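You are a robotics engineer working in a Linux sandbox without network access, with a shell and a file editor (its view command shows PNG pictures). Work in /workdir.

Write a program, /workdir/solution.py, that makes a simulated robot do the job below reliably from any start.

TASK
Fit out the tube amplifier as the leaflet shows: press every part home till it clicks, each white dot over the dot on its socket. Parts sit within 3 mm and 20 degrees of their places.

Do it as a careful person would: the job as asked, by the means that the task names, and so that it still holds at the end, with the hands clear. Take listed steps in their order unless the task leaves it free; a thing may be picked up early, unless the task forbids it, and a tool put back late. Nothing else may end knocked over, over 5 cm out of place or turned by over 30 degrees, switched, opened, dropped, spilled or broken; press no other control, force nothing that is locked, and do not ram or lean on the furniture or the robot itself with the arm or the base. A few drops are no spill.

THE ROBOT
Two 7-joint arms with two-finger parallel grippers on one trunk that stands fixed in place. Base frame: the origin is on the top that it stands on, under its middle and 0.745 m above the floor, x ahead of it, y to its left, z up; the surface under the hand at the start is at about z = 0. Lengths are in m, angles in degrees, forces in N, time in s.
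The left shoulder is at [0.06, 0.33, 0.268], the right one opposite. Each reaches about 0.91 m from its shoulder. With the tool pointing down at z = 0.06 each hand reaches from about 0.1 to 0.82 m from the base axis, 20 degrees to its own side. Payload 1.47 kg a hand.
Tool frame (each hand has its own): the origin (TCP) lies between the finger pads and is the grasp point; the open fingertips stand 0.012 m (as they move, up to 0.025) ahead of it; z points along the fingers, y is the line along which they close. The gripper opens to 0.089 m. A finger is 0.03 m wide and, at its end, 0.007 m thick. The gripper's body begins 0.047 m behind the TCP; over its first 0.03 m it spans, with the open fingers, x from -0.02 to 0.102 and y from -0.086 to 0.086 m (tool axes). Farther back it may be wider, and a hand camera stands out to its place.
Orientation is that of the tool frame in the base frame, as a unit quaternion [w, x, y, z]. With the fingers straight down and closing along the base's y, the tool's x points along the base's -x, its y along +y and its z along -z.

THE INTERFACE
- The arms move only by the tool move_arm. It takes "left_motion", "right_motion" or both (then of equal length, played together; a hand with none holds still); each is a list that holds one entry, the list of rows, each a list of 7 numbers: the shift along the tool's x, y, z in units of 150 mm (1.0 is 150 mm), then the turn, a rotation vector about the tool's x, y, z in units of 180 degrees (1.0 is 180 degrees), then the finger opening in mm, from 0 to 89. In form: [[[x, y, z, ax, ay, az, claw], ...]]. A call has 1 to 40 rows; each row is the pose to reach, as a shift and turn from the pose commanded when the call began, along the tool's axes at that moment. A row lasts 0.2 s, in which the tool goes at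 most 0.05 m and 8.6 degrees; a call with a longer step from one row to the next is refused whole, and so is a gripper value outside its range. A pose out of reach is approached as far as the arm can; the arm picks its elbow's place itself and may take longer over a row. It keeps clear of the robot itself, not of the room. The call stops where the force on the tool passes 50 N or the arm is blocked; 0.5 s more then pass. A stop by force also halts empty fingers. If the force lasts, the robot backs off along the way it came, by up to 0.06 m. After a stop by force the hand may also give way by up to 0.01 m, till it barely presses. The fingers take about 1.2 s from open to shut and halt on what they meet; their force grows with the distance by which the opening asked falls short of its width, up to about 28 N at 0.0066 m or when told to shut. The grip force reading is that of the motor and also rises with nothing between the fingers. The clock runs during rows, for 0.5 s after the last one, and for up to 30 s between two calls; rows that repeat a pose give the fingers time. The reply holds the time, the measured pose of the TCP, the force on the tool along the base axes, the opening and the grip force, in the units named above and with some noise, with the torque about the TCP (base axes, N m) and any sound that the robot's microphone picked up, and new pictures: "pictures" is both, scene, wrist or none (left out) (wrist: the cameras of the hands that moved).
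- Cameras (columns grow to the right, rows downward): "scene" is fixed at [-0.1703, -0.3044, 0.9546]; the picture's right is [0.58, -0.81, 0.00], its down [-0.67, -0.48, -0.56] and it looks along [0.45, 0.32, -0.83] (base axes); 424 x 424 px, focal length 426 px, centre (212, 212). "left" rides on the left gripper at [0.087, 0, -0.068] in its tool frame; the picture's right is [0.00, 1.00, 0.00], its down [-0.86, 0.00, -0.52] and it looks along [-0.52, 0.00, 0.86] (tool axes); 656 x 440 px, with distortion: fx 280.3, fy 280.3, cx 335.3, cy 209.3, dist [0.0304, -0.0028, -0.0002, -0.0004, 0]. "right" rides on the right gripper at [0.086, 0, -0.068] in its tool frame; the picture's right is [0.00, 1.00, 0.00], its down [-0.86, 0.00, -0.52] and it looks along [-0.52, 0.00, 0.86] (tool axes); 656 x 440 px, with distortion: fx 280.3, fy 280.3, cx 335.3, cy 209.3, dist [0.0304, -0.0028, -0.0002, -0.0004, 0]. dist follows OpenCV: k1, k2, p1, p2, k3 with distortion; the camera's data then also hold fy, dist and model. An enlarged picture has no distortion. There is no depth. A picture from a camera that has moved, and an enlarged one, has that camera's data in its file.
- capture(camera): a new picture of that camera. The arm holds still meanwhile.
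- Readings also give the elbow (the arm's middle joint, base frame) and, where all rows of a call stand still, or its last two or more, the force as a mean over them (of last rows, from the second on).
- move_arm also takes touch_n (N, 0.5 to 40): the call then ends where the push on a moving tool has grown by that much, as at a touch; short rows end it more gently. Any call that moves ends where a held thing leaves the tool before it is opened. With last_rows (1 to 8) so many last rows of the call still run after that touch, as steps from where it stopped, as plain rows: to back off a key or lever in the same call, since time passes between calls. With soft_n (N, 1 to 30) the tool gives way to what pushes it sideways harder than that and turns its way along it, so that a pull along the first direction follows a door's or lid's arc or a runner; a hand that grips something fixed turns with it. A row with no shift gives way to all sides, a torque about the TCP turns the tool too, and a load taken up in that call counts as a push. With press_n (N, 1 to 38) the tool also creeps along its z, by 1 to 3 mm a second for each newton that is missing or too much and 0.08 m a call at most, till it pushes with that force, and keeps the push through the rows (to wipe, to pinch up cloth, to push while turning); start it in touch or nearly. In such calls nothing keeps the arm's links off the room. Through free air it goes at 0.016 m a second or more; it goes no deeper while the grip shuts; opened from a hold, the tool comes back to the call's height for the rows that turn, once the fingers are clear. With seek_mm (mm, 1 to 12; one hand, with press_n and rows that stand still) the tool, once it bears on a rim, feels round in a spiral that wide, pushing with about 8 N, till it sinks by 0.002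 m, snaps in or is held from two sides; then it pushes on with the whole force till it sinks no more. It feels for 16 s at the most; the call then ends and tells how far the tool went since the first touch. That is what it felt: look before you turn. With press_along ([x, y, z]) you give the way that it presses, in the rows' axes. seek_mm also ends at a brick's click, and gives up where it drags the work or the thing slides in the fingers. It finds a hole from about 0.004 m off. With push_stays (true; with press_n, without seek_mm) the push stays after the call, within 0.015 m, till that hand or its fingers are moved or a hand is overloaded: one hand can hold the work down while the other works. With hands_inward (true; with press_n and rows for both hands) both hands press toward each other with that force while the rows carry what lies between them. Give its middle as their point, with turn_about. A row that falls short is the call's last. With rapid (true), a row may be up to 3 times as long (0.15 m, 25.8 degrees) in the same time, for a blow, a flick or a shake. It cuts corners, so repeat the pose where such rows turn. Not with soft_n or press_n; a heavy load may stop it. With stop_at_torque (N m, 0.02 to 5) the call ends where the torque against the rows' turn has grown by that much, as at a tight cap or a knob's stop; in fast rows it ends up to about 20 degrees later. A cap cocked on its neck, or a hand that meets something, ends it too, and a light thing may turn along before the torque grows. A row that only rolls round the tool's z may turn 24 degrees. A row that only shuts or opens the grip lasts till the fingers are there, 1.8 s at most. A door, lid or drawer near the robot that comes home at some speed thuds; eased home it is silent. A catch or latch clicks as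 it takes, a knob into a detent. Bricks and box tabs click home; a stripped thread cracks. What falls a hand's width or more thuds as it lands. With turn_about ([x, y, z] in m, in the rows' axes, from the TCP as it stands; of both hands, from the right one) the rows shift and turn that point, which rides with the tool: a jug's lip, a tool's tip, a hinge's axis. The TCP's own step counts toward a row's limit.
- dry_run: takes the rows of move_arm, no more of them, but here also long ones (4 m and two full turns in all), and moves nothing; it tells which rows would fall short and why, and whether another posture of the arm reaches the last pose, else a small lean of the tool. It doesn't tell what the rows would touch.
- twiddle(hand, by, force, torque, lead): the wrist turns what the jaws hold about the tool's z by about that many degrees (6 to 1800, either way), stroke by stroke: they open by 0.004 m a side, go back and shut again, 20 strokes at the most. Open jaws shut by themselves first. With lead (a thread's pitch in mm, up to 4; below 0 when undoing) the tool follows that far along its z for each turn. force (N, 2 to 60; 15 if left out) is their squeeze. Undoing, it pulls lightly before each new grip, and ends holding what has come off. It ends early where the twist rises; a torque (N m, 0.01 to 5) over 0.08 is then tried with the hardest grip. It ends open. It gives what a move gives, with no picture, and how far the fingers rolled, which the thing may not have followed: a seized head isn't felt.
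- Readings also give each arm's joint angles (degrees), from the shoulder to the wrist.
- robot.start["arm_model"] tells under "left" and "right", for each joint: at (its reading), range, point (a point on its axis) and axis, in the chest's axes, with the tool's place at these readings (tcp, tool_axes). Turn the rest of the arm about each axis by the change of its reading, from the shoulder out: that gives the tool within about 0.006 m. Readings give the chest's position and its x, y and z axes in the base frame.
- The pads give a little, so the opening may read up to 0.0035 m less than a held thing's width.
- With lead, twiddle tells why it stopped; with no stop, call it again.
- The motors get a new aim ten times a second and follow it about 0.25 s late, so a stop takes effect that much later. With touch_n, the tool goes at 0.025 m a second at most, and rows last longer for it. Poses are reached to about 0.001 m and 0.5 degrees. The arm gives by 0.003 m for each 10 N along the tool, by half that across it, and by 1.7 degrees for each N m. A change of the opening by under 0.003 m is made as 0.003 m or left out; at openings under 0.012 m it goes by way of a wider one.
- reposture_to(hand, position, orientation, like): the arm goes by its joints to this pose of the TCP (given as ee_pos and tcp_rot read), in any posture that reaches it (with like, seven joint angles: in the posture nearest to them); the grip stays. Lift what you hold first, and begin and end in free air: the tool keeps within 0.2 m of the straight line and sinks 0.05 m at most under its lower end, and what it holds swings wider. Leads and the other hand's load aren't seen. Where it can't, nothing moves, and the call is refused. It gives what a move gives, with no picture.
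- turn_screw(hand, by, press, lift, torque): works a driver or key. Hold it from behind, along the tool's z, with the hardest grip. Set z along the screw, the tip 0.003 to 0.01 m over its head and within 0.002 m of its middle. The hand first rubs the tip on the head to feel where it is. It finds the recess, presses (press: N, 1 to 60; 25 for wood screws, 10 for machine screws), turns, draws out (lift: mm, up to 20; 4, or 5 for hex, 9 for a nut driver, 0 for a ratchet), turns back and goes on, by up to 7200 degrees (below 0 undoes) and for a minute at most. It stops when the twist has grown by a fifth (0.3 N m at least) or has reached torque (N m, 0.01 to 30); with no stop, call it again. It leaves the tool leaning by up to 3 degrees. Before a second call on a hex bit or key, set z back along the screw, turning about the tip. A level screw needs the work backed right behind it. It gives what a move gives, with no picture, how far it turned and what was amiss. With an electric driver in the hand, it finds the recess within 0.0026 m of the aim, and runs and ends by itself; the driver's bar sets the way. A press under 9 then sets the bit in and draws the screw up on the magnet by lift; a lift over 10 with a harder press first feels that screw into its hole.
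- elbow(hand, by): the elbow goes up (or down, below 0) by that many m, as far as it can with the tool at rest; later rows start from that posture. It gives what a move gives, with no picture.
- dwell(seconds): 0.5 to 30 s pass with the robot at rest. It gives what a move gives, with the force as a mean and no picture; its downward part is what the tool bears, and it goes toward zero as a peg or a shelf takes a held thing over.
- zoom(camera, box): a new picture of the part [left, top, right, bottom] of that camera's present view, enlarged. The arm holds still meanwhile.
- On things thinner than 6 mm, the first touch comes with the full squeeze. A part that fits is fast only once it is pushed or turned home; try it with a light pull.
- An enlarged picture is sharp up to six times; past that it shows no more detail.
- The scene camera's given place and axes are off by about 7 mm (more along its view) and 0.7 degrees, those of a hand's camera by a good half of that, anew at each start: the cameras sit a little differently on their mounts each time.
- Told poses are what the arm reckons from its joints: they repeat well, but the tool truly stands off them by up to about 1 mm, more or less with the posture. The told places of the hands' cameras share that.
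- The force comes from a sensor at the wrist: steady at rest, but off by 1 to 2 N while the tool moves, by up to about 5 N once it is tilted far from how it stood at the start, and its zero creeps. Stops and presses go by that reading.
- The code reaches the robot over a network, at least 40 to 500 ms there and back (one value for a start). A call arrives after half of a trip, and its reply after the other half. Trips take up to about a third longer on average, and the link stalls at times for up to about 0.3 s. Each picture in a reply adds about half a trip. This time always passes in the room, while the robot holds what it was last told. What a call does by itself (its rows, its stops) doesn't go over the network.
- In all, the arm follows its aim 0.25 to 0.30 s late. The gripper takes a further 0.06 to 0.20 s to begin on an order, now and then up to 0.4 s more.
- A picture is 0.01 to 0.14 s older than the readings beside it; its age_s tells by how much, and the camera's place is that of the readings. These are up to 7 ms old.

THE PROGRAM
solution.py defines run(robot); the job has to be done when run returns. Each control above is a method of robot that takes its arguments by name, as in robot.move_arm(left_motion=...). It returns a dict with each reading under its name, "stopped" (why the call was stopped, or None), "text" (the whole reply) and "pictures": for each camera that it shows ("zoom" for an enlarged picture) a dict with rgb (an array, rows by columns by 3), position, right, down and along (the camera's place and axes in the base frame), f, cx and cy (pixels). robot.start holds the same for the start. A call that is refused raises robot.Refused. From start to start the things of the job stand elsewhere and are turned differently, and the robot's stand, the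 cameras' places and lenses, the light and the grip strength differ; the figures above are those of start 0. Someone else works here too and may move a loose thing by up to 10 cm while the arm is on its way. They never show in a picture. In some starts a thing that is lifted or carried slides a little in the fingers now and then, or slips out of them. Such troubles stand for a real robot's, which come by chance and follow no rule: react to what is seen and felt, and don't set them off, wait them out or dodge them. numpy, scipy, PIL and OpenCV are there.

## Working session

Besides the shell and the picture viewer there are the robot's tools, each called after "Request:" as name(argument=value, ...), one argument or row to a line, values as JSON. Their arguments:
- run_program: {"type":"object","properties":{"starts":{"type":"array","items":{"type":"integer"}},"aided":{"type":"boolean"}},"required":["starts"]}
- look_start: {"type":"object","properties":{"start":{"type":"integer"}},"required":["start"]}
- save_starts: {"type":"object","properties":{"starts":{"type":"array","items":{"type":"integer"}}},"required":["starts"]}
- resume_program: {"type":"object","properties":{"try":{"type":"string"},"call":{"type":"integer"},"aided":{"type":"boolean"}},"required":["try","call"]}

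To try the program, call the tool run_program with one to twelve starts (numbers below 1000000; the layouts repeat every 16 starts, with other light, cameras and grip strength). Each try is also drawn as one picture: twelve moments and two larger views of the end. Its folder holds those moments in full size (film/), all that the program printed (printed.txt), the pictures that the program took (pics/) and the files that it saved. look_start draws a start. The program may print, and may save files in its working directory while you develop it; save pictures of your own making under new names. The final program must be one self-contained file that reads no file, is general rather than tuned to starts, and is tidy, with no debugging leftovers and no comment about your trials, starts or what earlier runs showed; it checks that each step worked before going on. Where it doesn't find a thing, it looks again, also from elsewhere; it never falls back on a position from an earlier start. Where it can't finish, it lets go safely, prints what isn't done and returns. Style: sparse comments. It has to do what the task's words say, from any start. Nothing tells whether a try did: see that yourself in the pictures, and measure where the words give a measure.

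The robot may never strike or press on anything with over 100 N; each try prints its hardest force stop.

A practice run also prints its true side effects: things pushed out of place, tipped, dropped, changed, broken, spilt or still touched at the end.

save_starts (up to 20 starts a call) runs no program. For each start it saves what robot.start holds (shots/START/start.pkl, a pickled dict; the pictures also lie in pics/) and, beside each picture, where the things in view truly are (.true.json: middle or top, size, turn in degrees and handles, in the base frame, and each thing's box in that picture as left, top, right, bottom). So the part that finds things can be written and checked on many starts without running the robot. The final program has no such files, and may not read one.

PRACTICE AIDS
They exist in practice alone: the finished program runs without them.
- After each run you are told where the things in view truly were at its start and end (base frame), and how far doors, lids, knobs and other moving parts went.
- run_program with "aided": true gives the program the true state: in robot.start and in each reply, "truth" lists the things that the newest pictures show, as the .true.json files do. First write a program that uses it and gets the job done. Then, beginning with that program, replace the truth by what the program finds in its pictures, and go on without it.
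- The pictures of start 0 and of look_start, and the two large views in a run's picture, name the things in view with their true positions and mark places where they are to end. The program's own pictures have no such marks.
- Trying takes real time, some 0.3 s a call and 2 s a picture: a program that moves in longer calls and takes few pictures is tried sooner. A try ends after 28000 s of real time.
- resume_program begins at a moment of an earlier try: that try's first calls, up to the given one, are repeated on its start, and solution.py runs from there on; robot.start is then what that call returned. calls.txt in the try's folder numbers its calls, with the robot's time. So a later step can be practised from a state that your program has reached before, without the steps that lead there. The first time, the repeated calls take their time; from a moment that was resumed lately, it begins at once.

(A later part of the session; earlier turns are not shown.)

```bash
cd /workdir; cat src/g_job.py; cat exp/harness.py exp/x.py; cat build.py
```

```text
# ---------------------------------------------------------------- the job

class Job:
    def __init__(self, robot):
        self.robot = robot
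        self.hands = [Hand(robot, name) for name in ("left", "right")]
        self.bench = Bench(self.hands)
        self.random = np.random.default_rng(0)
        self.misses, self.snags, self.sweeps = [], 0, 0
        self.stale, self.wary = True, False

    def other(self, hand):
        return self.hands[hand.side > 0]

    def obstacles(self, hand, without=None):
        other = self.other(hand)
        carried = [Thing(other.held.shapes, other.tool @ other.held.pose)] if other.held else []
        return [t for t in self.bench.things() if t is not without] + [gripper_at(other.tool, other.width)] + carried

    # ---- getting about

    def travel(self, hand, goal, opening=None):
        """Up, across and down to the goal, by the lowest way that is clear."""
        chain, clutter = hand.chain, Clutter(self.obstacles(hand))
        points, final = body(max(hand.width, opening or 0), hand.held), chain.solve(goal)
        hand.balked.append(goal)
        detours = None, (0.32, 0, 0.5), (0.42, 0, 0.5), (0.3, 0.4, 1), (0.3, 0.4, 0)
        for detour, height in itertools.product(detours, (0.18, 0.23, 0.29)):
            up, over = (pose.shifted(Z * max(0, height - pose.apply(points)[:, 2].min())) for pose in (hand.aim, goal))
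            postures = [chain.follow(q, [pose]) for q, pose in ((hand.q, up), (final, over))]
            if chain.strain(postures[1]) == np.inf or postures[0] is None:
                continue
            stops = [over]
            if detour:
                x, homeward, share = detour
                halfway = postures[0] + share * (postures[1] - postures[0])
                y = (1 - homeward) * (up.p + over.p)[1] / 2 + homeward * hand.base[1]
                stops.insert(0, Pose(np.array([x, y, max(up.p[2], over.p[2])]), chain.forward(halfway)[0].R))
                postures.insert(1, chain.converge(halfway, stops[0]))
                if chain.strain(postures[1]) == np.inf:
                    continue
            way = [chain.forward(q)[0] for a, b in zip(postures, postures[1:]) for q in np.linspace(a, b, 20)]
            room = clutter.clearance(points, [up, over], 0.03)
            if (clutter.clearance(points, way, 0.03) < room - 0.3 * abs(room) - 0.001
                    or clutter.clearance(body(opening or hand.width, hand.held), between(over, goal, 0.015)) < 0):
                continue
            if up.gap(hand.aim)[0] > 0.003:
                hand.go(up)
            if all(hand.swing_to(stop, posture) for stop, posture in zip(stops, postures[1:])):
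                if opening not in (None, hand.asked):
                    hand.jaws(opening)
                if over.gap(goal)[0] > 0:
                    hand.go(goal)
                hand.balked.pop()
                return
        raise Setback(f"the {hand.name} hand has no clear way to its goal")

    def park(self, hand, work=None):
        """Put the hand aside. Its shoulder bulges to one side, which is turned away from work close to it."""
        way, out = 40, 0.37
        if work is not None and np.linalg.norm((work - hand.base)[:2]) < 0.24:
            toward = heading(work - hand.base) * hand.side
            way, out = min(toward + 38, 40) if toward > -50 else toward + 182, 0.43
        spot = hand.base + out * level(way * hand.side) + Z * 0.34
        if np.linalg.norm(hand.tool.p - spot) > 0.02:
            if np.linalg.norm((self.other(hand).tool.p - hand.base)[:2]) < 0.26 and hand.tool.p[2] > 0.3:
                self.park(self.other(hand))
            yaws = way * hand.side + np.arange(-135, 136, 45)
            self.travel(hand, min((Pose(spot, pointing_down(yaw)) for yaw in yaws), key=hand.effort))

    def back_off(self):
        for hand in self.hands:
            if hand.tool.p[2] < 0.17:
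                hand.feel(hand.aim.advanced(-0.03), 15, 0.005)

    # ---- looking

    def sweep(self):
        """Pictures of the whole table, from other places each time."""
        views, height = [], (0.35, 0.31, 0.39)[self.sweeps % 3]
        scatter = 0.035 if self.sweeps else 0.0
        self.sweeps += 1
        for hand in sorted(self.hands, key=lambda hand: hand.tool.p[1] * hand.side):
            self.park(self.other(hand))
            for x, y, side in ((0.30, 0.64, 60), (0.50, 0.58, 20), (0.50, 0.36, 0), (0.44, 0.14, 0), (0.36, -0.04, -45),
                               (0.25, 0.0, -90), (0.25, 0.18, -80), (0.28, 0.38, -30), (0.22, 0.54, 60)):
                eye = np.array([x, y * hand.side, height]) + self.random.uniform(-scatter, scatter, 3) * [1, 1, 0]
                with contextlib.suppress(Setback):
                    self.travel(hand, hand.camera_at(eye, eye - Z, side * hand.side), None if hand.held else OPEN)
                    views.append(hand.capture())
        return views

    def survey(self):
        """Find everything on the table, and true up the cameras on it. Looks a second time if a part is missing."""
        bench, views = self.bench, []
        for _ in range(2):
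            views += self.sweep()
            bench.fixtures = find_fixtures(views)
            self.true_up(bench.fixtures, views, (16, 10, 6, 4))
            bench.loose = bench.parts_in(views)
            self.true_up(bench.fixtures + bench.loose, views, (5, 3, 3))
            for part in bench.loose:
                bench.rest(part)
            present = [part.kind for part in bench.loose + [hand.held for hand in self.hands if hand.held]]
            wanted = [seat.kind for seat in bench.seats if not seat.filled]
            if all(present.count(kind) >= wanted.count(kind) for kind in KINDS):
                break
        self.stale, self.wary = False, False

    def true_up(self, things, views, reaches):
        trims = fit(things, views, reaches, slack=(0.006, 0.012))
        for hand in self.hands:
            hand.trim = hand.trim @ trims.get(hand.name, Pose())

    def look(self, hand, part, bearing=None):
        """A picture of the part from the handiest side that is free; given a bearing, from well aside of that."""
        clutter, target, options = Clutter(self.obstacles(hand, part)), part.middle, []
        for way, side, aside in itertools.product(range(0, 360, 30), (0, 45, -45, 90, -90), (0.09, 0.14)):
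            eye = target * [1, 1, 0] + aside * level(way) + Z * max(0.255, target[2] + 0.21)
            cost = abs(side) / 150 + abs(abs(part.pose.axis @ level(way)) - 0.7) / 2 + 10 * (aside - 0.09)
            apart = 100 if bearing is None else abs(wrap(way - bearing))
            if apart > 50:
                options.append((cost + abs(apart - 100) / 40, (way, eye, hand.camera_at(eye, target, way + side))))

        def surcharge(option):
            _, eye, pose = option
            sights = np.linspace([target, *part.ends], eye, 30)[2:15]
            hidden = np.mean(clutter.distances(sights.reshape(-1, 3), 0.005).reshape(-1, 3).min(0) < 0.002)
            cost = 2 * hidden + tightness(clutter.clearance(body(OPEN), [pose], 0.04) - 0.015, 0.025)
            return cost + hand.effort(pose, pose.shifted(Z * 0.04)) if cost < np.inf else cost

        choice = cheapest(options, surcharge)[1]
        if not choice:
            raise Setback(f"the {hand.name} hand cannot look at the {part.kind.name}")
        self.travel(hand, choice[2], OPEN)
        return hand.capture(), choice[0]

    def recheck(self, fixtures, views):
        """Follow small shifts of the fixtures. A big one calls for a survey, unless there has just been one."""
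        for thing in fixtures:
            seen = replace(thing)
            fit([seen], views, (9, 5, 3, 3))
            if seen.support > 0.5:
                thing.pose = seen.pose
            elif seen.support < 0.35 and seen.seen > 150 and self.wary:
                raise Moved("the chassis or a board is not where it was")

    # ---- taking up and laying down

    def seat_stretch(self, hand, seat):
        return hand.stretch(self.bench.home(seat).apply(Z * seat.kind.reach))

    def serving(self, hand, kind):
        return min([self.seat_stretch(hand, seat) for seat in self.bench.vacant(kind)], default=0)

    def choose_grip(self, hand, part, limit=20):
        """The best grip for that hand and its cost, given which hand would then press the part home."""
        serving = {CROWN: self.serving(hand, part.kind), WAIST: self.serving(self.other(hand), part.kind)}
        serving[SHIFT], efforts = min(serving.values()), {}

        def reach(grip):
            tool = part.pose @ grip.tool
            key = tuple(np.round(np.r_[tool.p / 0.02, 7 * tool.R.ravel()]))
            if key not in efforts:
                efforts[key] = hand.effort(tool.advanced(-0.06), tool, tool.shifted(Z * 0.2))
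            return efforts[key] + serving[grip.use] + 3 * tool.kinship([miss for _, miss in self.misses], 0.008, 12)

        return best_grip(part, [thing for thing in self.bench.things() if thing is not part], reach, limit)

    def fetch(self, kind):
        """Take up the handiest loose part of that kind, with the hand that suits both the part and its seat."""
        bench, best, choice, self.snags = self.bench, 25, None, 0
        pairs = [(hand, part) for hand in self.hands for part in bench.loose if part.kind is kind]
        for hand, part in sorted(pairs, key=lambda pair: pair[0].stretch(pair[1].middle)):
            cost = sum((1 + (who is hand) / 2) * (np.linalg.norm(tool.p - part.middle) < 0.07) for who, tool in self.misses)
            cost -= 3 * (bench.chassis.distance(part.middle - Z * 0.03) < 0 and part.middle[2] > 0.045)
            cost += self.choose_grip(hand, part, best - cost)[0]
            if cost < best:
                best, choice = cost, (hand, part)
        if not choice:
            raise Moved(f"no loose {kind.name} is in sight")
        hand, part = choice
        self.misses.append((hand, Pose(part.middle)))
        self.park(self.other(hand), part.middle)
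        first, bearing = self.look(hand, part)
        views = [first, self.look(hand, part, bearing)[0]]
        self.recheck(bench.fixtures[:3], views)
        bench.update(views, part.middle)
        there = [p for p in bench.loose if p.kind is kind and np.linalg.norm(p.middle - part.middle) < 0.04]
        if not there:
            raise Setback(f"the {kind.name} is not where it was")
        self.take(hand, min(there, key=lambda p: np.linalg.norm(p.middle - part.middle)), views)
        self.misses = [miss for miss in self.misses if np.linalg.norm(miss[1].p - part.middle) > 0.07]

    def take(self, hand, part, views):
        grip = self.choose_grip(hand, part)[1]
        if not grip:
            raise Setback(f"there is no room to grip the {part.kind.name}")
        self.misses.append((hand, part.pose @ grip.tool))
        self.travel(hand, (part.pose @ grip.tool).advanced(-0.055), grip.opening)
        last, seen = hand.capture(), replace(part)
        fit([seen], [last], (8, 4))
        if seen.support < 0.5 or np.linalg.norm(last.project(seen.middle) - last.project(part.middle)) > 7:
            raise Setback(f"the {part.kind.name} has moved")
        seen = replace(part)
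        fit([seen], views + [last], (4, 3))
        part.pose = seen.pose if grip.use != CROWN and part.kind.waists else part.pose.shifted(seen.middle - part.middle)
        self.bench.rest(part)
        goal = part.pose @ grip.tool
        if not hand.feel(goal.advanced(-0.008), 5, 0.005) and hand.feel(goal, 4):
            hand.move(hand.aim.advanced(-0.001))
        if hand.tool.gap(goal)[0] > 0.0045:
            raise Setback(f"the fingers met something beside the {part.kind.name}")
        self.shut(hand, grip, part)
        self.bench.loose.remove(part)
        hand.feel(hand.aim.shifted(Z * 0.022), 15, 0.005)

    def shut(self, hand, grip, part):
        """Shut the fingers on a part; they centre it between them."""
        hand.jaws(0)
        if abs(hand.width + 0.0005 - grip.width) > 0.0045:
            hand.jaws(grip.opening)
            raise Setback(f"the fingers did not close on the {part.kind.name} as they should")
        held = hand.tool.inverse() @ part.pose
        if abs(held.axis[1]) < 0.5:
            held = Pose(held.p * [1, 0, 1], rodrigues(swing(held.axis, held.axis * [1, 0, 1])) @ held.R)
        hand.held, hand.grip = replace(part, pose=held), replace(grip, width=hand.width)
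        hand.sure, self.wary = not part.kind.waists, True

    def set_down(self, hand):
        """Put what the hand holds on a free spot: level if it is long, else as upright as the fingers allow."""
        held, points, floor = hand.held, body(hand.width, hand.held), self.bench.floors()
        wanted = 90 if held.kind.waists and angle(held.pose.axis, -Z) > 40 else 0
        lean = min((turn(Y, a) for a in range(-40, 41)),
                   key=lambda R: abs(angle(DOWN @ R @ held.pose.axis, Z) - wanted) + 0.1 * angle(R[2], Z))
        square = np.array(list(itertools.product(np.linspace(-1, 1, 9), np.linspace(-1, 1, 7), [0])))
        self.park(self.other(hand))
        clutter, options = Clutter(self.obstacles(hand)), []
        ahead = {taker: self.serving(self.other(taker) if wanted else taker, held.kind) for taker in self.hands}
        spots = [np.array([x, y, 0]) for x in np.arange(0.2, 0.54, 0.02) for y in np.arange(-0.56, 0.62, 0.02)]
        spots = [(np.linalg.norm(spot - hand.aim.p) + 2 * abs(spot[0] - 0.33)
                  + min(ahead[taker] + 12 * max(0, abs(np.linalg.norm(spot - taker.base) - 0.38) - 0.13) for taker in ahead),
                  spot) for spot in spots if floor(spot[None]) is not None]
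        for yaw, margin in itertools.product(range(0, 360, 30), (0.02, 0.006)):
            R = pointing_down(yaw) @ lean
            offset = np.r_[(R @ held.middle)[:2], (points @ R[2]).min()]
            half = [held.kind.length / 2 if wanted else held.kind.radius + margin, held.kind.radius + margin, 0]
            patch = (square * half) @ turn(Z, heading(R @ held.pose.axis)).T
            cost = hand.aim.gap(Pose(hand.aim.p, R))[1] / 600 + 0.012 / margin
            options += [(cost + more, (spot, R, offset, patch)) for more, spot in spots]

        def goal_for(spot, R, offset, patch):
            height = floor(spot + patch)
            return None if height is None else Pose(spot + Z * height - offset, R)

        def surcharge(option):
            goal = goal_for(*option)
            if not goal or clutter.clearance(body(hand.width + 0.016), [goal.shifted(Z * 0.008)]) < 0.005:
                return np.inf
            return hand.effort(goal, goal.shifted(Z * 0.2))

        choice = cheapest(options, surcharge)[1]
        if not choice:
            raise Setback(f"there is no free spot for the {held.kind.name}")
        goal = goal_for(*choice)
        self.travel(hand, goal.shifted(Z * 0.025))
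        if not hand.feel(goal.shifted(Z * 0.008), 4, 0.005):
< truncated lines 270-363 >
... ---- pressing home

    def best_seat(self, hand, held, width):
        """The cost, seat and turn at which the hand can best press home a part that it holds like that."""
        bench, clutter = self.bench, Clutter(self.bench.things())
        if angle(held.pose.axis, -Z) > 12:
            return np.inf, None

        def surcharge(option):
            goal = bench.home(option[0]).rolled(option[1]) @ held.pose.inverse()
            way = [goal.shifted(Z * up) for up in (0.001, 0.012, 0.026, 0.044, 0.07)]
            cost = tightness(clutter.clearance(body(width + 0.008), way), 0.006)
            return cost + hand.effort(goal, way[-1], goal.shifted(-Z * 0.015)) if cost < np.inf else cost

        yaws = {yaw: abs(yaw) / 8 for yaw in (0, 4, -4, 8, -8)} if held.kind.dot else dict.fromkeys(range(0, 360, 10), 0)
        seats = {seat: seat.tries + 2 - self.seat_stretch(self.other(hand), seat) / 4 for seat in bench.vacant(held.kind)
                 if all(part.distance(bench.home(seat).apply(Z * 0.02)) > held.kind.radius for part in bench.loose)}
        return cheapest([(seats[seat] + yaws[yaw], (seat, yaw)) for seat in seats for yaw in yaws], surcharge)

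    def press_home(self, hand):
        kind, bench = hand.held.kind, self.bench
        choice = self.best_seat(hand, hand.held, hand.width)[1]
        if not choice:
            return self.pass_over(hand) if kind.waists and self.serving(hand, kind) < 6 else self.set_down(hand)
        seat, yaw = choice
        seat.tries += 1
        from_home = Pose().rolled(yaw) @ hand.held.pose.inverse()
        self.park(self.other(hand), bench.home(seat).p)
        self.travel(hand, (bench.home(seat) @ from_home).shifted(Z * (kind.hover - kind.home)))
        self.recheck([bench.chassis], [hand.capture()])
        goal, grip, hand.sure = bench.home(seat) @ from_home, hand.grip, False
        self.push(hand, seat, goal)
        if not hand.snapped and not self.caught(hand):
            raise Setback(f"the {kind.name} is not in its socket")
        hand.let_go(0.008, Z * (kind.length - kind.reach + 0.025))
        if not hand.snapped:
            self.thumb(hand, seat)
        if not hand.snapped and seat.tries < 4:
            self.draw_out(hand, seat, grip, goal)
        seat.filled, seat.clicked = True, hand.snapped

    def push(self, hand, seat, goal):
        """Feel for the mouth of the socket, and press the part in as hard as the grip allows."""
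        kind, hand.snapped = seat.kind, False
        ring = [(0.0015 if seat.tries % 2 else 0.0025) * level(way) for way in range(0, 360, 60)]
        for offset in [np.zeros(3)] + ring * (seat.tries > 1):
            aim, entered, touched = goal.shifted(offset), False, None
            if offset.any():
                hand.move(aim.shifted(Z * (hand.aim.p - aim.p)))
            if not hand.feel(aim.shifted(Z * (kind.rim - kind.home + 0.004)), 5, 0.004):
                for push in hand.bear(aim.shifted(-Z * 0.004)):
                    foot = kind.home + (hand.tool.p - aim.p)[2]
                    touched = foot if touched is None and push > 2.5 else touched
                    entered |= hand.snapped or foot < (kind.home + kind.rim) / 2 or foot < (touched or 0) - 0.0015
                    if push > (34 if entered else 11):
                        break
            hand.move(aim.shifted(Z * (hand.tool.p - aim.p + (0 if entered else 0.004))))
            if entered:
                return
        raise Setback(f"the {kind.name} does not go into its socket")

    @staticmethod
    def caught(hand):
        """Whether the socket holds the part from both sides."""
        here = hand.aim
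        for way in (1, -1):
            met = hand.feel(here.shifted(way * 0.006 * here.R[:, 1]), 3, 0.001)
            hand.move(here)
            if not met:
                return False
        return True

    def thumb(self, hand, seat):
        """Press on the top of a part that stands in its socket, with the shut fingertips."""
        top = Pose(self.bench.home(seat).apply(Z * (seat.kind.length + fingertip(0))), frame(-Z, hand.aim.R[:, 0]))
        hand.go(top.shifted(Z * 0.025))
        hand.jaws(0)
        hand.feel(top.shifted(Z * 0.008), 4, 0.004)
        for push in hand.bear(top.shifted(-Z * 0.005)):
            if push > 41:
                break
        sunk = hand.tool.p[2] < top.p[2] - 0.005
        hand.move(top.shifted(Z * 0.025), stride=0.015)
        if sunk and not hand.snapped:
            raise Moved(f"the {seat.kind.name} no longer stands in its socket")

    def draw_out(self, hand, seat, grip, goal):
        """Take hold again of a part that gave no click. If a light pull does not lift it, it is home after all."""
        hand.jaws(grip.width + 0.008)
        hand.feel(goal, 5, 0.004)
        self.shut(hand, grip, Thing([seat.kind], self.bench.home(seat)))
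        if not hand.feel(hand.aim.shifted(Z * 0.008), 6, 0.001):
            raise Setback(f"the {seat.kind.name} did not click")
        hand.let_go(0.008, Z * (seat.kind.length - seat.kind.reach + 0.025))
        hand.snapped = True

    # ---- the whole

    def step(self, kind):
        hand = next((hand for hand in self.hands if hand.held), None)
        if self.stale:
            self.survey()
        elif not hand:
            self.fetch(kind)
        elif hand.grip.use == SHIFT or hand.held.kind is not kind or self.snags > 5:
            self.set_down(hand)
        elif hand.grip.use == WAIST:
            self.pass_over(hand)
        elif hand.sure:
            self.press_home(hand)
        elif kind.waists:
            self.inspect(hand)
        else:
            self.set_down(hand)

    def persist(self, step, finished):
        """Repeat a step till the work is finished, backing off after each setback; tells whether it was."""
        patience, troubled = 45, False
        while not finished() and patience > 0:
            patience -= 6 if self.stale else 1
            try:
                if troubled:
                    self.back_off()
                troubled = False
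                step()
            except (Setback, self.robot.Refused) as setback:
                print(f"Setback: {setback}")
                self.snags += 1
                self.stale |= isinstance(setback, Moved)
                troubled = True
        return finished()

    def fit_all(self, kind):
        while vacant := len(self.bench.vacant(kind)):
            for hand in self.hands:
                hand.balked.clear()
            if not self.persist(lambda: self.step(kind), lambda: len(self.bench.vacant(kind)) < vacant):
                return

    def clear_hands(self):
        self.stale = False
        for hand in self.hands:
            self.persist(lambda: self.set_down(hand), lambda: not hand.held)
        for hand in sorted(self.hands, key=lambda hand: hand.tool.p[2]):
            with contextlib.suppress(Setback):
                self.park(hand)


def run(robot):
    job = Job(robot)
    for kind in KINDS:
        job.fit_all(kind)
    job.clear_hands()
    undone = [seat.kind.name for seat in job.bench.seats if not seat.clicked]
    print("Not pressed home: " + ", ".join(undone) if undone else "Every part is pressed home.")
import pickle, time, os, traceback
np.set_printoptions(precision=1,suppress=True,linewidth=170)
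START=int(os.getcwd().split('start')[-1].split('_')[0]) if 'start' in os.getcwd() else 0
NAMES=['rectifier','power','capacitor','radio','shield','knob','jewel']
def labels(k):
    out=[]
    for l in pickle.load(open(f'/workdir/tmp/lab{k}.pkl','rb')):
        kind=KINDS[l['kind']]; ax=np.sin(np.radians(l['tilt']))*level(l['az'])+np.cos(np.radians(l['tilt']))*Z
        out.append(Thing([kind],along(np.array(l['c'])-ax*kind.length/2,ax)))
    return out
class Spy:
    def __init__(s,robot): s.r=robot; s.start=robot.start; s.Refused=robot.Refused; s.n=0; s.truth=robot.start.get('truth',[]); s.t=0; s.job=None
    def __getattr__(s,name):
        def call(**k):
            try: r=getattr(s.r,name)(**k)
            except s.Refused as e: log('   REFUSED',name,str(e)[:200],k.get('position'),np.round(k.get('like',0)),[np.degrees(h.q).round() for h in s.job.hands]); raise
            if name=='reposture_to':
                q=np.array(r[k['hand']+'_joint angles']); h=s.job.hands[k['hand']=='right']
                print(s.n,k['hand'],'dq',np.abs(q-np.degrees(h.q)).max().round(),'t',round(r['time_s']-s.t,1),'dev',np.abs(q-k['like']).max().round(),'q',q.round(),'elbow z',r[k['hand']+'_elbow'][2],'err',(np.array(r[k['hand']+'_ee_pos'])-k['position'])*1000,file=MOVES,flush=True)
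            if s.t>CAP: raise TimeUp()
            s.n+=1; s.last=r['text']; s.t=r.get('time_s',s.t); s.truth=r.get('truth',s.truth)
            h=re.search('heard:.*',r['text'])
            if h: log('   ',h.group(0))
            if r.get('stopped') and 'as much as was asked' not in r['stopped']: log('   STOPPED',r['stopped'][:200])
            return r
        return call
class TimeUp(Exception): pass
CAP=2600; ONLY=None; SPY=None; MOVES=open('moves.txt','w'); LOG=open('log.txt','w'); PICS=open('views.pkl','wb')
def log(*a): print(f'[{SPY.n} {SPY.t:.0f}s]',*a,file=LOG,flush=True)
def true_of(kind,point):
    c=[t for t in SPY.truth if NAMES[kind.label-8] in t['name']]
    return min(c,key=lambda t:np.linalg.norm(point-t['centre'])) if c else None
def versus(tag,kind,pose):
    m=pose.apply(Z*kind.length/2); t=true_of(kind,m)
    if t: log('   ',tag,'true-est',(t['centre']-m)*1000,'tilt',t['tilt'],round(angle(pose.axis,Z)),'yaw',t['yaw'],round(wrap(heading(pose.R[:,0])+90)))
    return t
def tup(P): return (P.p.copy(),P.R.copy())
_view=Hand.capture
def view(self):
    v=_view(self); J=SPY.job; import inspect as I
    stack=[f.function for f in I.stack(0)]
    v.rec=dict(jpg=cv2.imencode('.jpg',v.rgb,[1,96,cv2.IMWRITE_JPEG_SAMPLING_FACTOR,cv2.IMWRITE_JPEG_SAMPLING_FACTOR_444])[1],hand=v.hand,f=v.f,centre=v.centre,size=v.size,opening=self.width,
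        told=tup(v.told),tool=tup(v.tool),pose=tup(v.pose),stack=stack,n=SPY.n,truth=SPY.truth,hands=[(tup(h.tool),h.width,h.held and (h.held.kind.label,tup(h.held.pose))) for h in J.hands],
        fixtures=[([CHASSIS,TUBE_BOARD,SMALL_BOARD,LEAFLET].index(t.shapes),tup(t.pose)) for t in J.bench.fixtures],loose=[(t.kind.label,tup(t.pose)) for t in J.bench.loose],done=[s.filled for s in J.bench.seats])
    pickle.dump(v.rec,PICS); PICS.flush(); return v
Hand.capture=view
def show(x): return x.name if isinstance(x,(Hand,Kind)) else (x.kind.name,x.at) if isinstance(x,Seat) else (x.middle*1000).round() if isinstance(x,Thing) and x.kind else ''
def around(name,before=None,after=None,cls=Job):
    f=getattr(cls,name)
    def g(self,*a,**k):
        if before: before(self,*a)
        try: r=f(self,*a,**k)
        except Setback:
            if after: after(self,'FAIL',*a)
            raise
        if after: after(self,r,*a)
        return r
    setattr(cls,name,g)
for n in ('survey','fetch','take','set_down','pass_over','press_home','thumb','draw_out'): around(n,lambda J,*a,n=n:log(n,*map(show,a)))
def _surveyed(J,r):
    B=J.bench; log('    found',[sum(p.kind is k for p in B.loose) for k in KINDS],'fix',[([CHASSIS,TUBE_BOARD,SMALL_BOARD,LEAFLET].index(t.shapes),round(t.support,2)) for t in B.fixtures],'trim',[(h.trim.p*1000).round(1).tolist() for h in J.hands])
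around('survey',None,_surveyed)
def _shut0(J,hand,grip,part): log('    grip',hand.name,grip.use,f'cost {grip.cost:.1f} lean {angle(hand.tool.axis,-Z):.0f} w {grip.width*1000:.1f} open {grip.opening*1000:.0f} F',hand.force); versus('before',part.kind,part.pose)
around('shut',_shut0,lambda J,r,hand,*a:log(f'    width {hand.width*1000:.1f} force',hand.force))
_refind=refind
def refind(held,views):
    r=_refind(held,views); log('    refind',(r.ends-held.ends).ravel()*1000,round(r.support,2),r.matched); return r
_dot=find_dot
def find_dot(part,views):
    r=_dot(part,views); log('    dot',round(r[0]),round(r[1])); return r
def _measured(J,r,hand,views):
    if hand.held: log('    held foot',hand.held.pose.p*1000,'tilt',np.degrees(hand.held.pose.axis[:2]),round(hand.held.support,2)); versus('held',hand.held.kind,hand.tool@hand.held.pose)
around('measure',None,_measured)
def _re0(J,fx,views):
    out=[]
    for t in fx: s=replace(t); fit([s],views,(9,5,3,3)); out.append((round(s.support,2),int(s.seen),round(1000*s.pose.gap(t.pose)[0],1)))
    if any(a<.6 and b>50 or c>1.5 for a,b,c in out): log('    recheck',out)
around('recheck',_re0)
def _push0(J,hand,seat,goal):
    log('    seat',hand.name,seat.at,'try',seat.tries,'tool x',round(heading(goal.R[:,0])),'chassis',round(heading(J.bench.chassis.pose.R[:,0])),'lean',round(angle(goal.axis,-Z),1)); versus('hover',seat.kind,hand.tool@hand.held.pose); J._home=seat.kind.home
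def _push1(J,r,hand,seat,goal):
    log('    pushed',r,hand.snapped,hand.force); versus('home',seat.kind,J.bench.home(seat))
around('push',_push0,_push1)
_caught=Job.caught
def caught(hand): r=_caught(hand); log('    caught',r); return r
Job.caught=staticmethod(caught)
def _go(h,r,goal,*a):
    if r=='FAIL': log('    short',h.name,(h.tool.p*1000).round(),'goal',(goal.p*1000).round(),'turn',round(h.tool.gap(goal)[1]),'q',[np.degrees(k.q).round() for k in SPY.job.hands],'F',h.force)
around('go',None,_go,Hand)
def _tr(J,r,h,goal,*a):
    if r=='FAIL': log('    travel',h.name,(h.tool.p*1000).round(),'goal',(goal.p*1000).round(),goal.axis,'q',np.degrees(h.q).round())
around('travel',None,_tr)
around('thumb',None,lambda J,r,hand,seat:(log('    thumbed',r,hand.snapped),versus('home',seat.kind,J.bench.home(seat))))
_bear=Hand.bear
def bear(self,goal):
    out=[]; F0=self.force; low=.004 if self.held else .005
    try:
        for p in _bear(self,goal):
            e=(self.tool.p-goal.p)*1000; f=self.force-F0
            out.append(f'{e[2]+1000*(SPY.job._home-low):.1f}:{p:.0f}'+(f'/{np.hypot(*f[:2]):.0f}' if np.hypot(*f[:2])>3 else '')+(f'~{np.hypot(*e[:2]):.1f}' if np.hypot(*e[:2])>1 else '')); yield p
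    finally: log('    bear',' '.join(out))
Hand.bear=bear
import builtins
def print(*a,**k):
    if 'file' in k: return builtins.print(*a,**k)
    log('**',*a)
_run=run
def run(robot):
    global SPY
    SPY=Spy(robot); J=SPY.job=Job(SPY)
    try:
        for kind in (ONLY or KINDS): J.fit_all(kind)
        J.clear_hands()
    except Exception: log(traceback.format_exc()[-1500:])
    import resource
    builtins.print('cpu',round(time.process_time()),'t',round(SPY.t),'MB',resource.getrusage(0).ru_maxrss//1000,'clicked',''.join('x' if s.clicked else 'o' if s.filled else '.' for s in J.bench.seats))
CAP=650
ONLY={71:[JEWEL,KNOB],69:[SMALL,SHIELD],70:[CAPACITOR,RECTIFIER,POWER],64:[JEWEL,KNOB]}.get(START)
import sys, glob
s=''.join(open(f).read() for f in sorted(glob.glob('/workdir/src/*.py'))); w=open('/workdir/tmp/weights.py').read()
open('/workdir/lib.py','w').write(s+w)
args=sys.argv[1:]
if args!=['lib']:
    for a in args: s+='\n\n'+open(a).read()
    open('/workdir/solution.py','w').write(s+w)
```

```bash
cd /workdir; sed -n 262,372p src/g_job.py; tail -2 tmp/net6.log
```

```text
            return hand.effort(goal, goal.shifted(Z * 0.2))

        choice = cheapest(options, surcharge)[1]
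        if not choice:
            raise Setback(f"there is no free spot for the {held.kind.name}")
        goal = goal_for(*choice)
        self.travel(hand, goal.shifted(Z * 0.025))
        if not hand.feel(goal.shifted(Z * 0.008), 4, 0.005):
            hand.feel(goal.shifted(-Z * 0.003), 2.5, 0.0015)
        self.bench.loose.append(Thing(held.shapes, hand.tool @ held.pose))
        hand.let_go(0.016, Z * 0.05)

    # ---- between the hands

    def meeting_places(self, hand):
        """Part poses in the air, top toward the other hand and +x toward this one, with their costs."""
        for x, y, turned, tilt in itertools.product((0.32, 0.38), (0.06, 0.0), (0, 20, -20), (45, 35, 55)):
            toward = level(90 * hand.side + turned)
            cos, sin = level(tilt)[:2]
            yield (abs(turned) / 80 + abs(tilt - 45) / 50 + 2 * (x - 0.32) + 2 * (0.06 - y),
                   Pose(np.array([x, y * hand.side, 0.235]), frame(cos * Z - sin * toward, toward)))

    def pass_over(self, giver):
        """The other hand takes the part: by the crown if it is held by the waist, else by the waist."""
        taker, held, options = self.other(giver), giver.held, []
        giving, clutter = held.pose.inverse(), Clutter(self.bench.things())
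        use, lower = (CROWN, giver) if giver.grip.use == WAIST else (WAIST, taker)
        for cost, grip in grips_beside(held.kind, use, giving, giver.width):
            if use == CROWN and held.keyed:
                cost += min(5, self.best_seat(taker, replace(held, pose=grip.tool.inverse()), grip.width)[0])
            bearing = heading(-(giving if use == CROWN else grip.tool).axis)
            options += [(cost + more, (grip, place, place.rolled(-bearing))) for more, place in self.meeting_places(lower)]

        def surcharge(option):
            grip, _, pose = option
            poses = pose @ giving, (pose @ grip.tool).advanced(-0.07), pose @ grip.tool
            return (tightness(clutter.clearance(body(0.05), poses, 0.03) - 0.015, 0.015)
                    + giver.effort(poses[0]) + taker.effort(*poses[1:]))

        choice = cheapest(options, surcharge)[1]
        if not choice:
            return self.set_down(giver)
        grip, place, pose = choice
        goal = pose @ grip.tool
        self.park(taker)
        self.travel(giver, pose @ giving)
        self.travel(taker, goal.advanced(-0.07), grip.opening)
        self.confirm(giver, [hand.capture().within(giver.tool) for hand in self.hands])
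        try:
            if not taker.move(goal.advanced(-0.04)) or taker.feel(goal, 6, 0.005):
                raise Setback(f"the {taker.name} hand touched the {held.kind.name} too soon")
            self.shut(taker, grip, replace(held, pose=pose))
        except Setback:
            taker.move(goal.advanced(-0.07))
            raise
        giver.let_go(0.02, 0.07 * (place.R[:, 0] if use == CROWN else place.axis))
        if use == CROWN:
            self.inspect(taker, place)

    def confirm(self, hand, views):
        """Check that a part still sits in the fingers as it was taken."""
        seen = refind(hand.held, views)
        settle(seen, views)
        if seen.support > 0.5 and np.linalg.norm(seen.ends - hand.held.ends, axis=1).max() > 0.005:
            hand.held = seen
            raise Setback(f"the {seen.kind.name} sits askew in the fingers")

    def inspect(self, hand, place=None):
        """Roll the part before the other camera, to learn just how it sits in the fingers and where its dot is."""
        viewer, held = self.other(hand), hand.held
        watching = Pose(np.array([0.085, 0, 0.022]), frame(-X, -Z))
        if place is None:
            plain = Pose(Z * (held.kind.reach + 0.02), DOWN)
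            options = [(cost, (place, place.rolled(roll) @ plain))
                       for cost, place in self.meeting_places(viewer) for roll in range(0, 360, 90)]
            choice = cheapest(options, lambda option: hand.effort(option[1]) + viewer.effort(option[0] @ watching))[1]
            if not choice:
                raise Setback(f"the {held.kind.name} cannot be shown to the other hand")
            place = choice[0]
            self.park(viewer)
            self.travel(hand, choice[1])
        self.travel(viewer, place @ watching, OPEN)
        wrist, views = np.degrees(hand.q[6]), []
        rolls = np.linspace(-145, 145, 6) if held.kind.dot else np.clip(wrist, -70, 70) + np.array([-80, 0, 80])
        for roll in rolls[::1 if wrist < 0 else -1] + self.random.uniform(-15, 15):
            hand.roll_to(roll)
            views.append(viewer.capture().within(hand.tool))
        self.measure(hand, views)

    def measure(self, hand, views):
        held = refind(hand.held, views)
        if held.support < 0.5:
            raise Setback(f"the {held.kind.name} does not show clearly in the fingers")
        hand.held = held
        if held.kind.dot:
            bearing, clarity = find_dot(held, views)
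            if clarity < 15:
                raise Setback(f"the dot of the {held.kind.name} does not show")
            held.pose, held.keyed = held.pose.rolled(bearing), True
        hand.sure = True

    # ---- pressing home

    def best_seat(self, hand, held, width):
        """The cost, seat and turn at which the hand can best press home a part that it holds like that."""
        bench, clutter = self.bench, Clutter(self.bench.things())
        if angle(held.pose.axis, -Z) > 12:
            return np.inf, None

        def surcharge(option):
            goal = bench.home(option[0]).rolled(option[1]) @ held.pose.inverse()
23000 [0.481  0.1073 0.1027 0.0674] 4014
23500 [0.4764 0.1076 0.1037 0.0693] 4102
```

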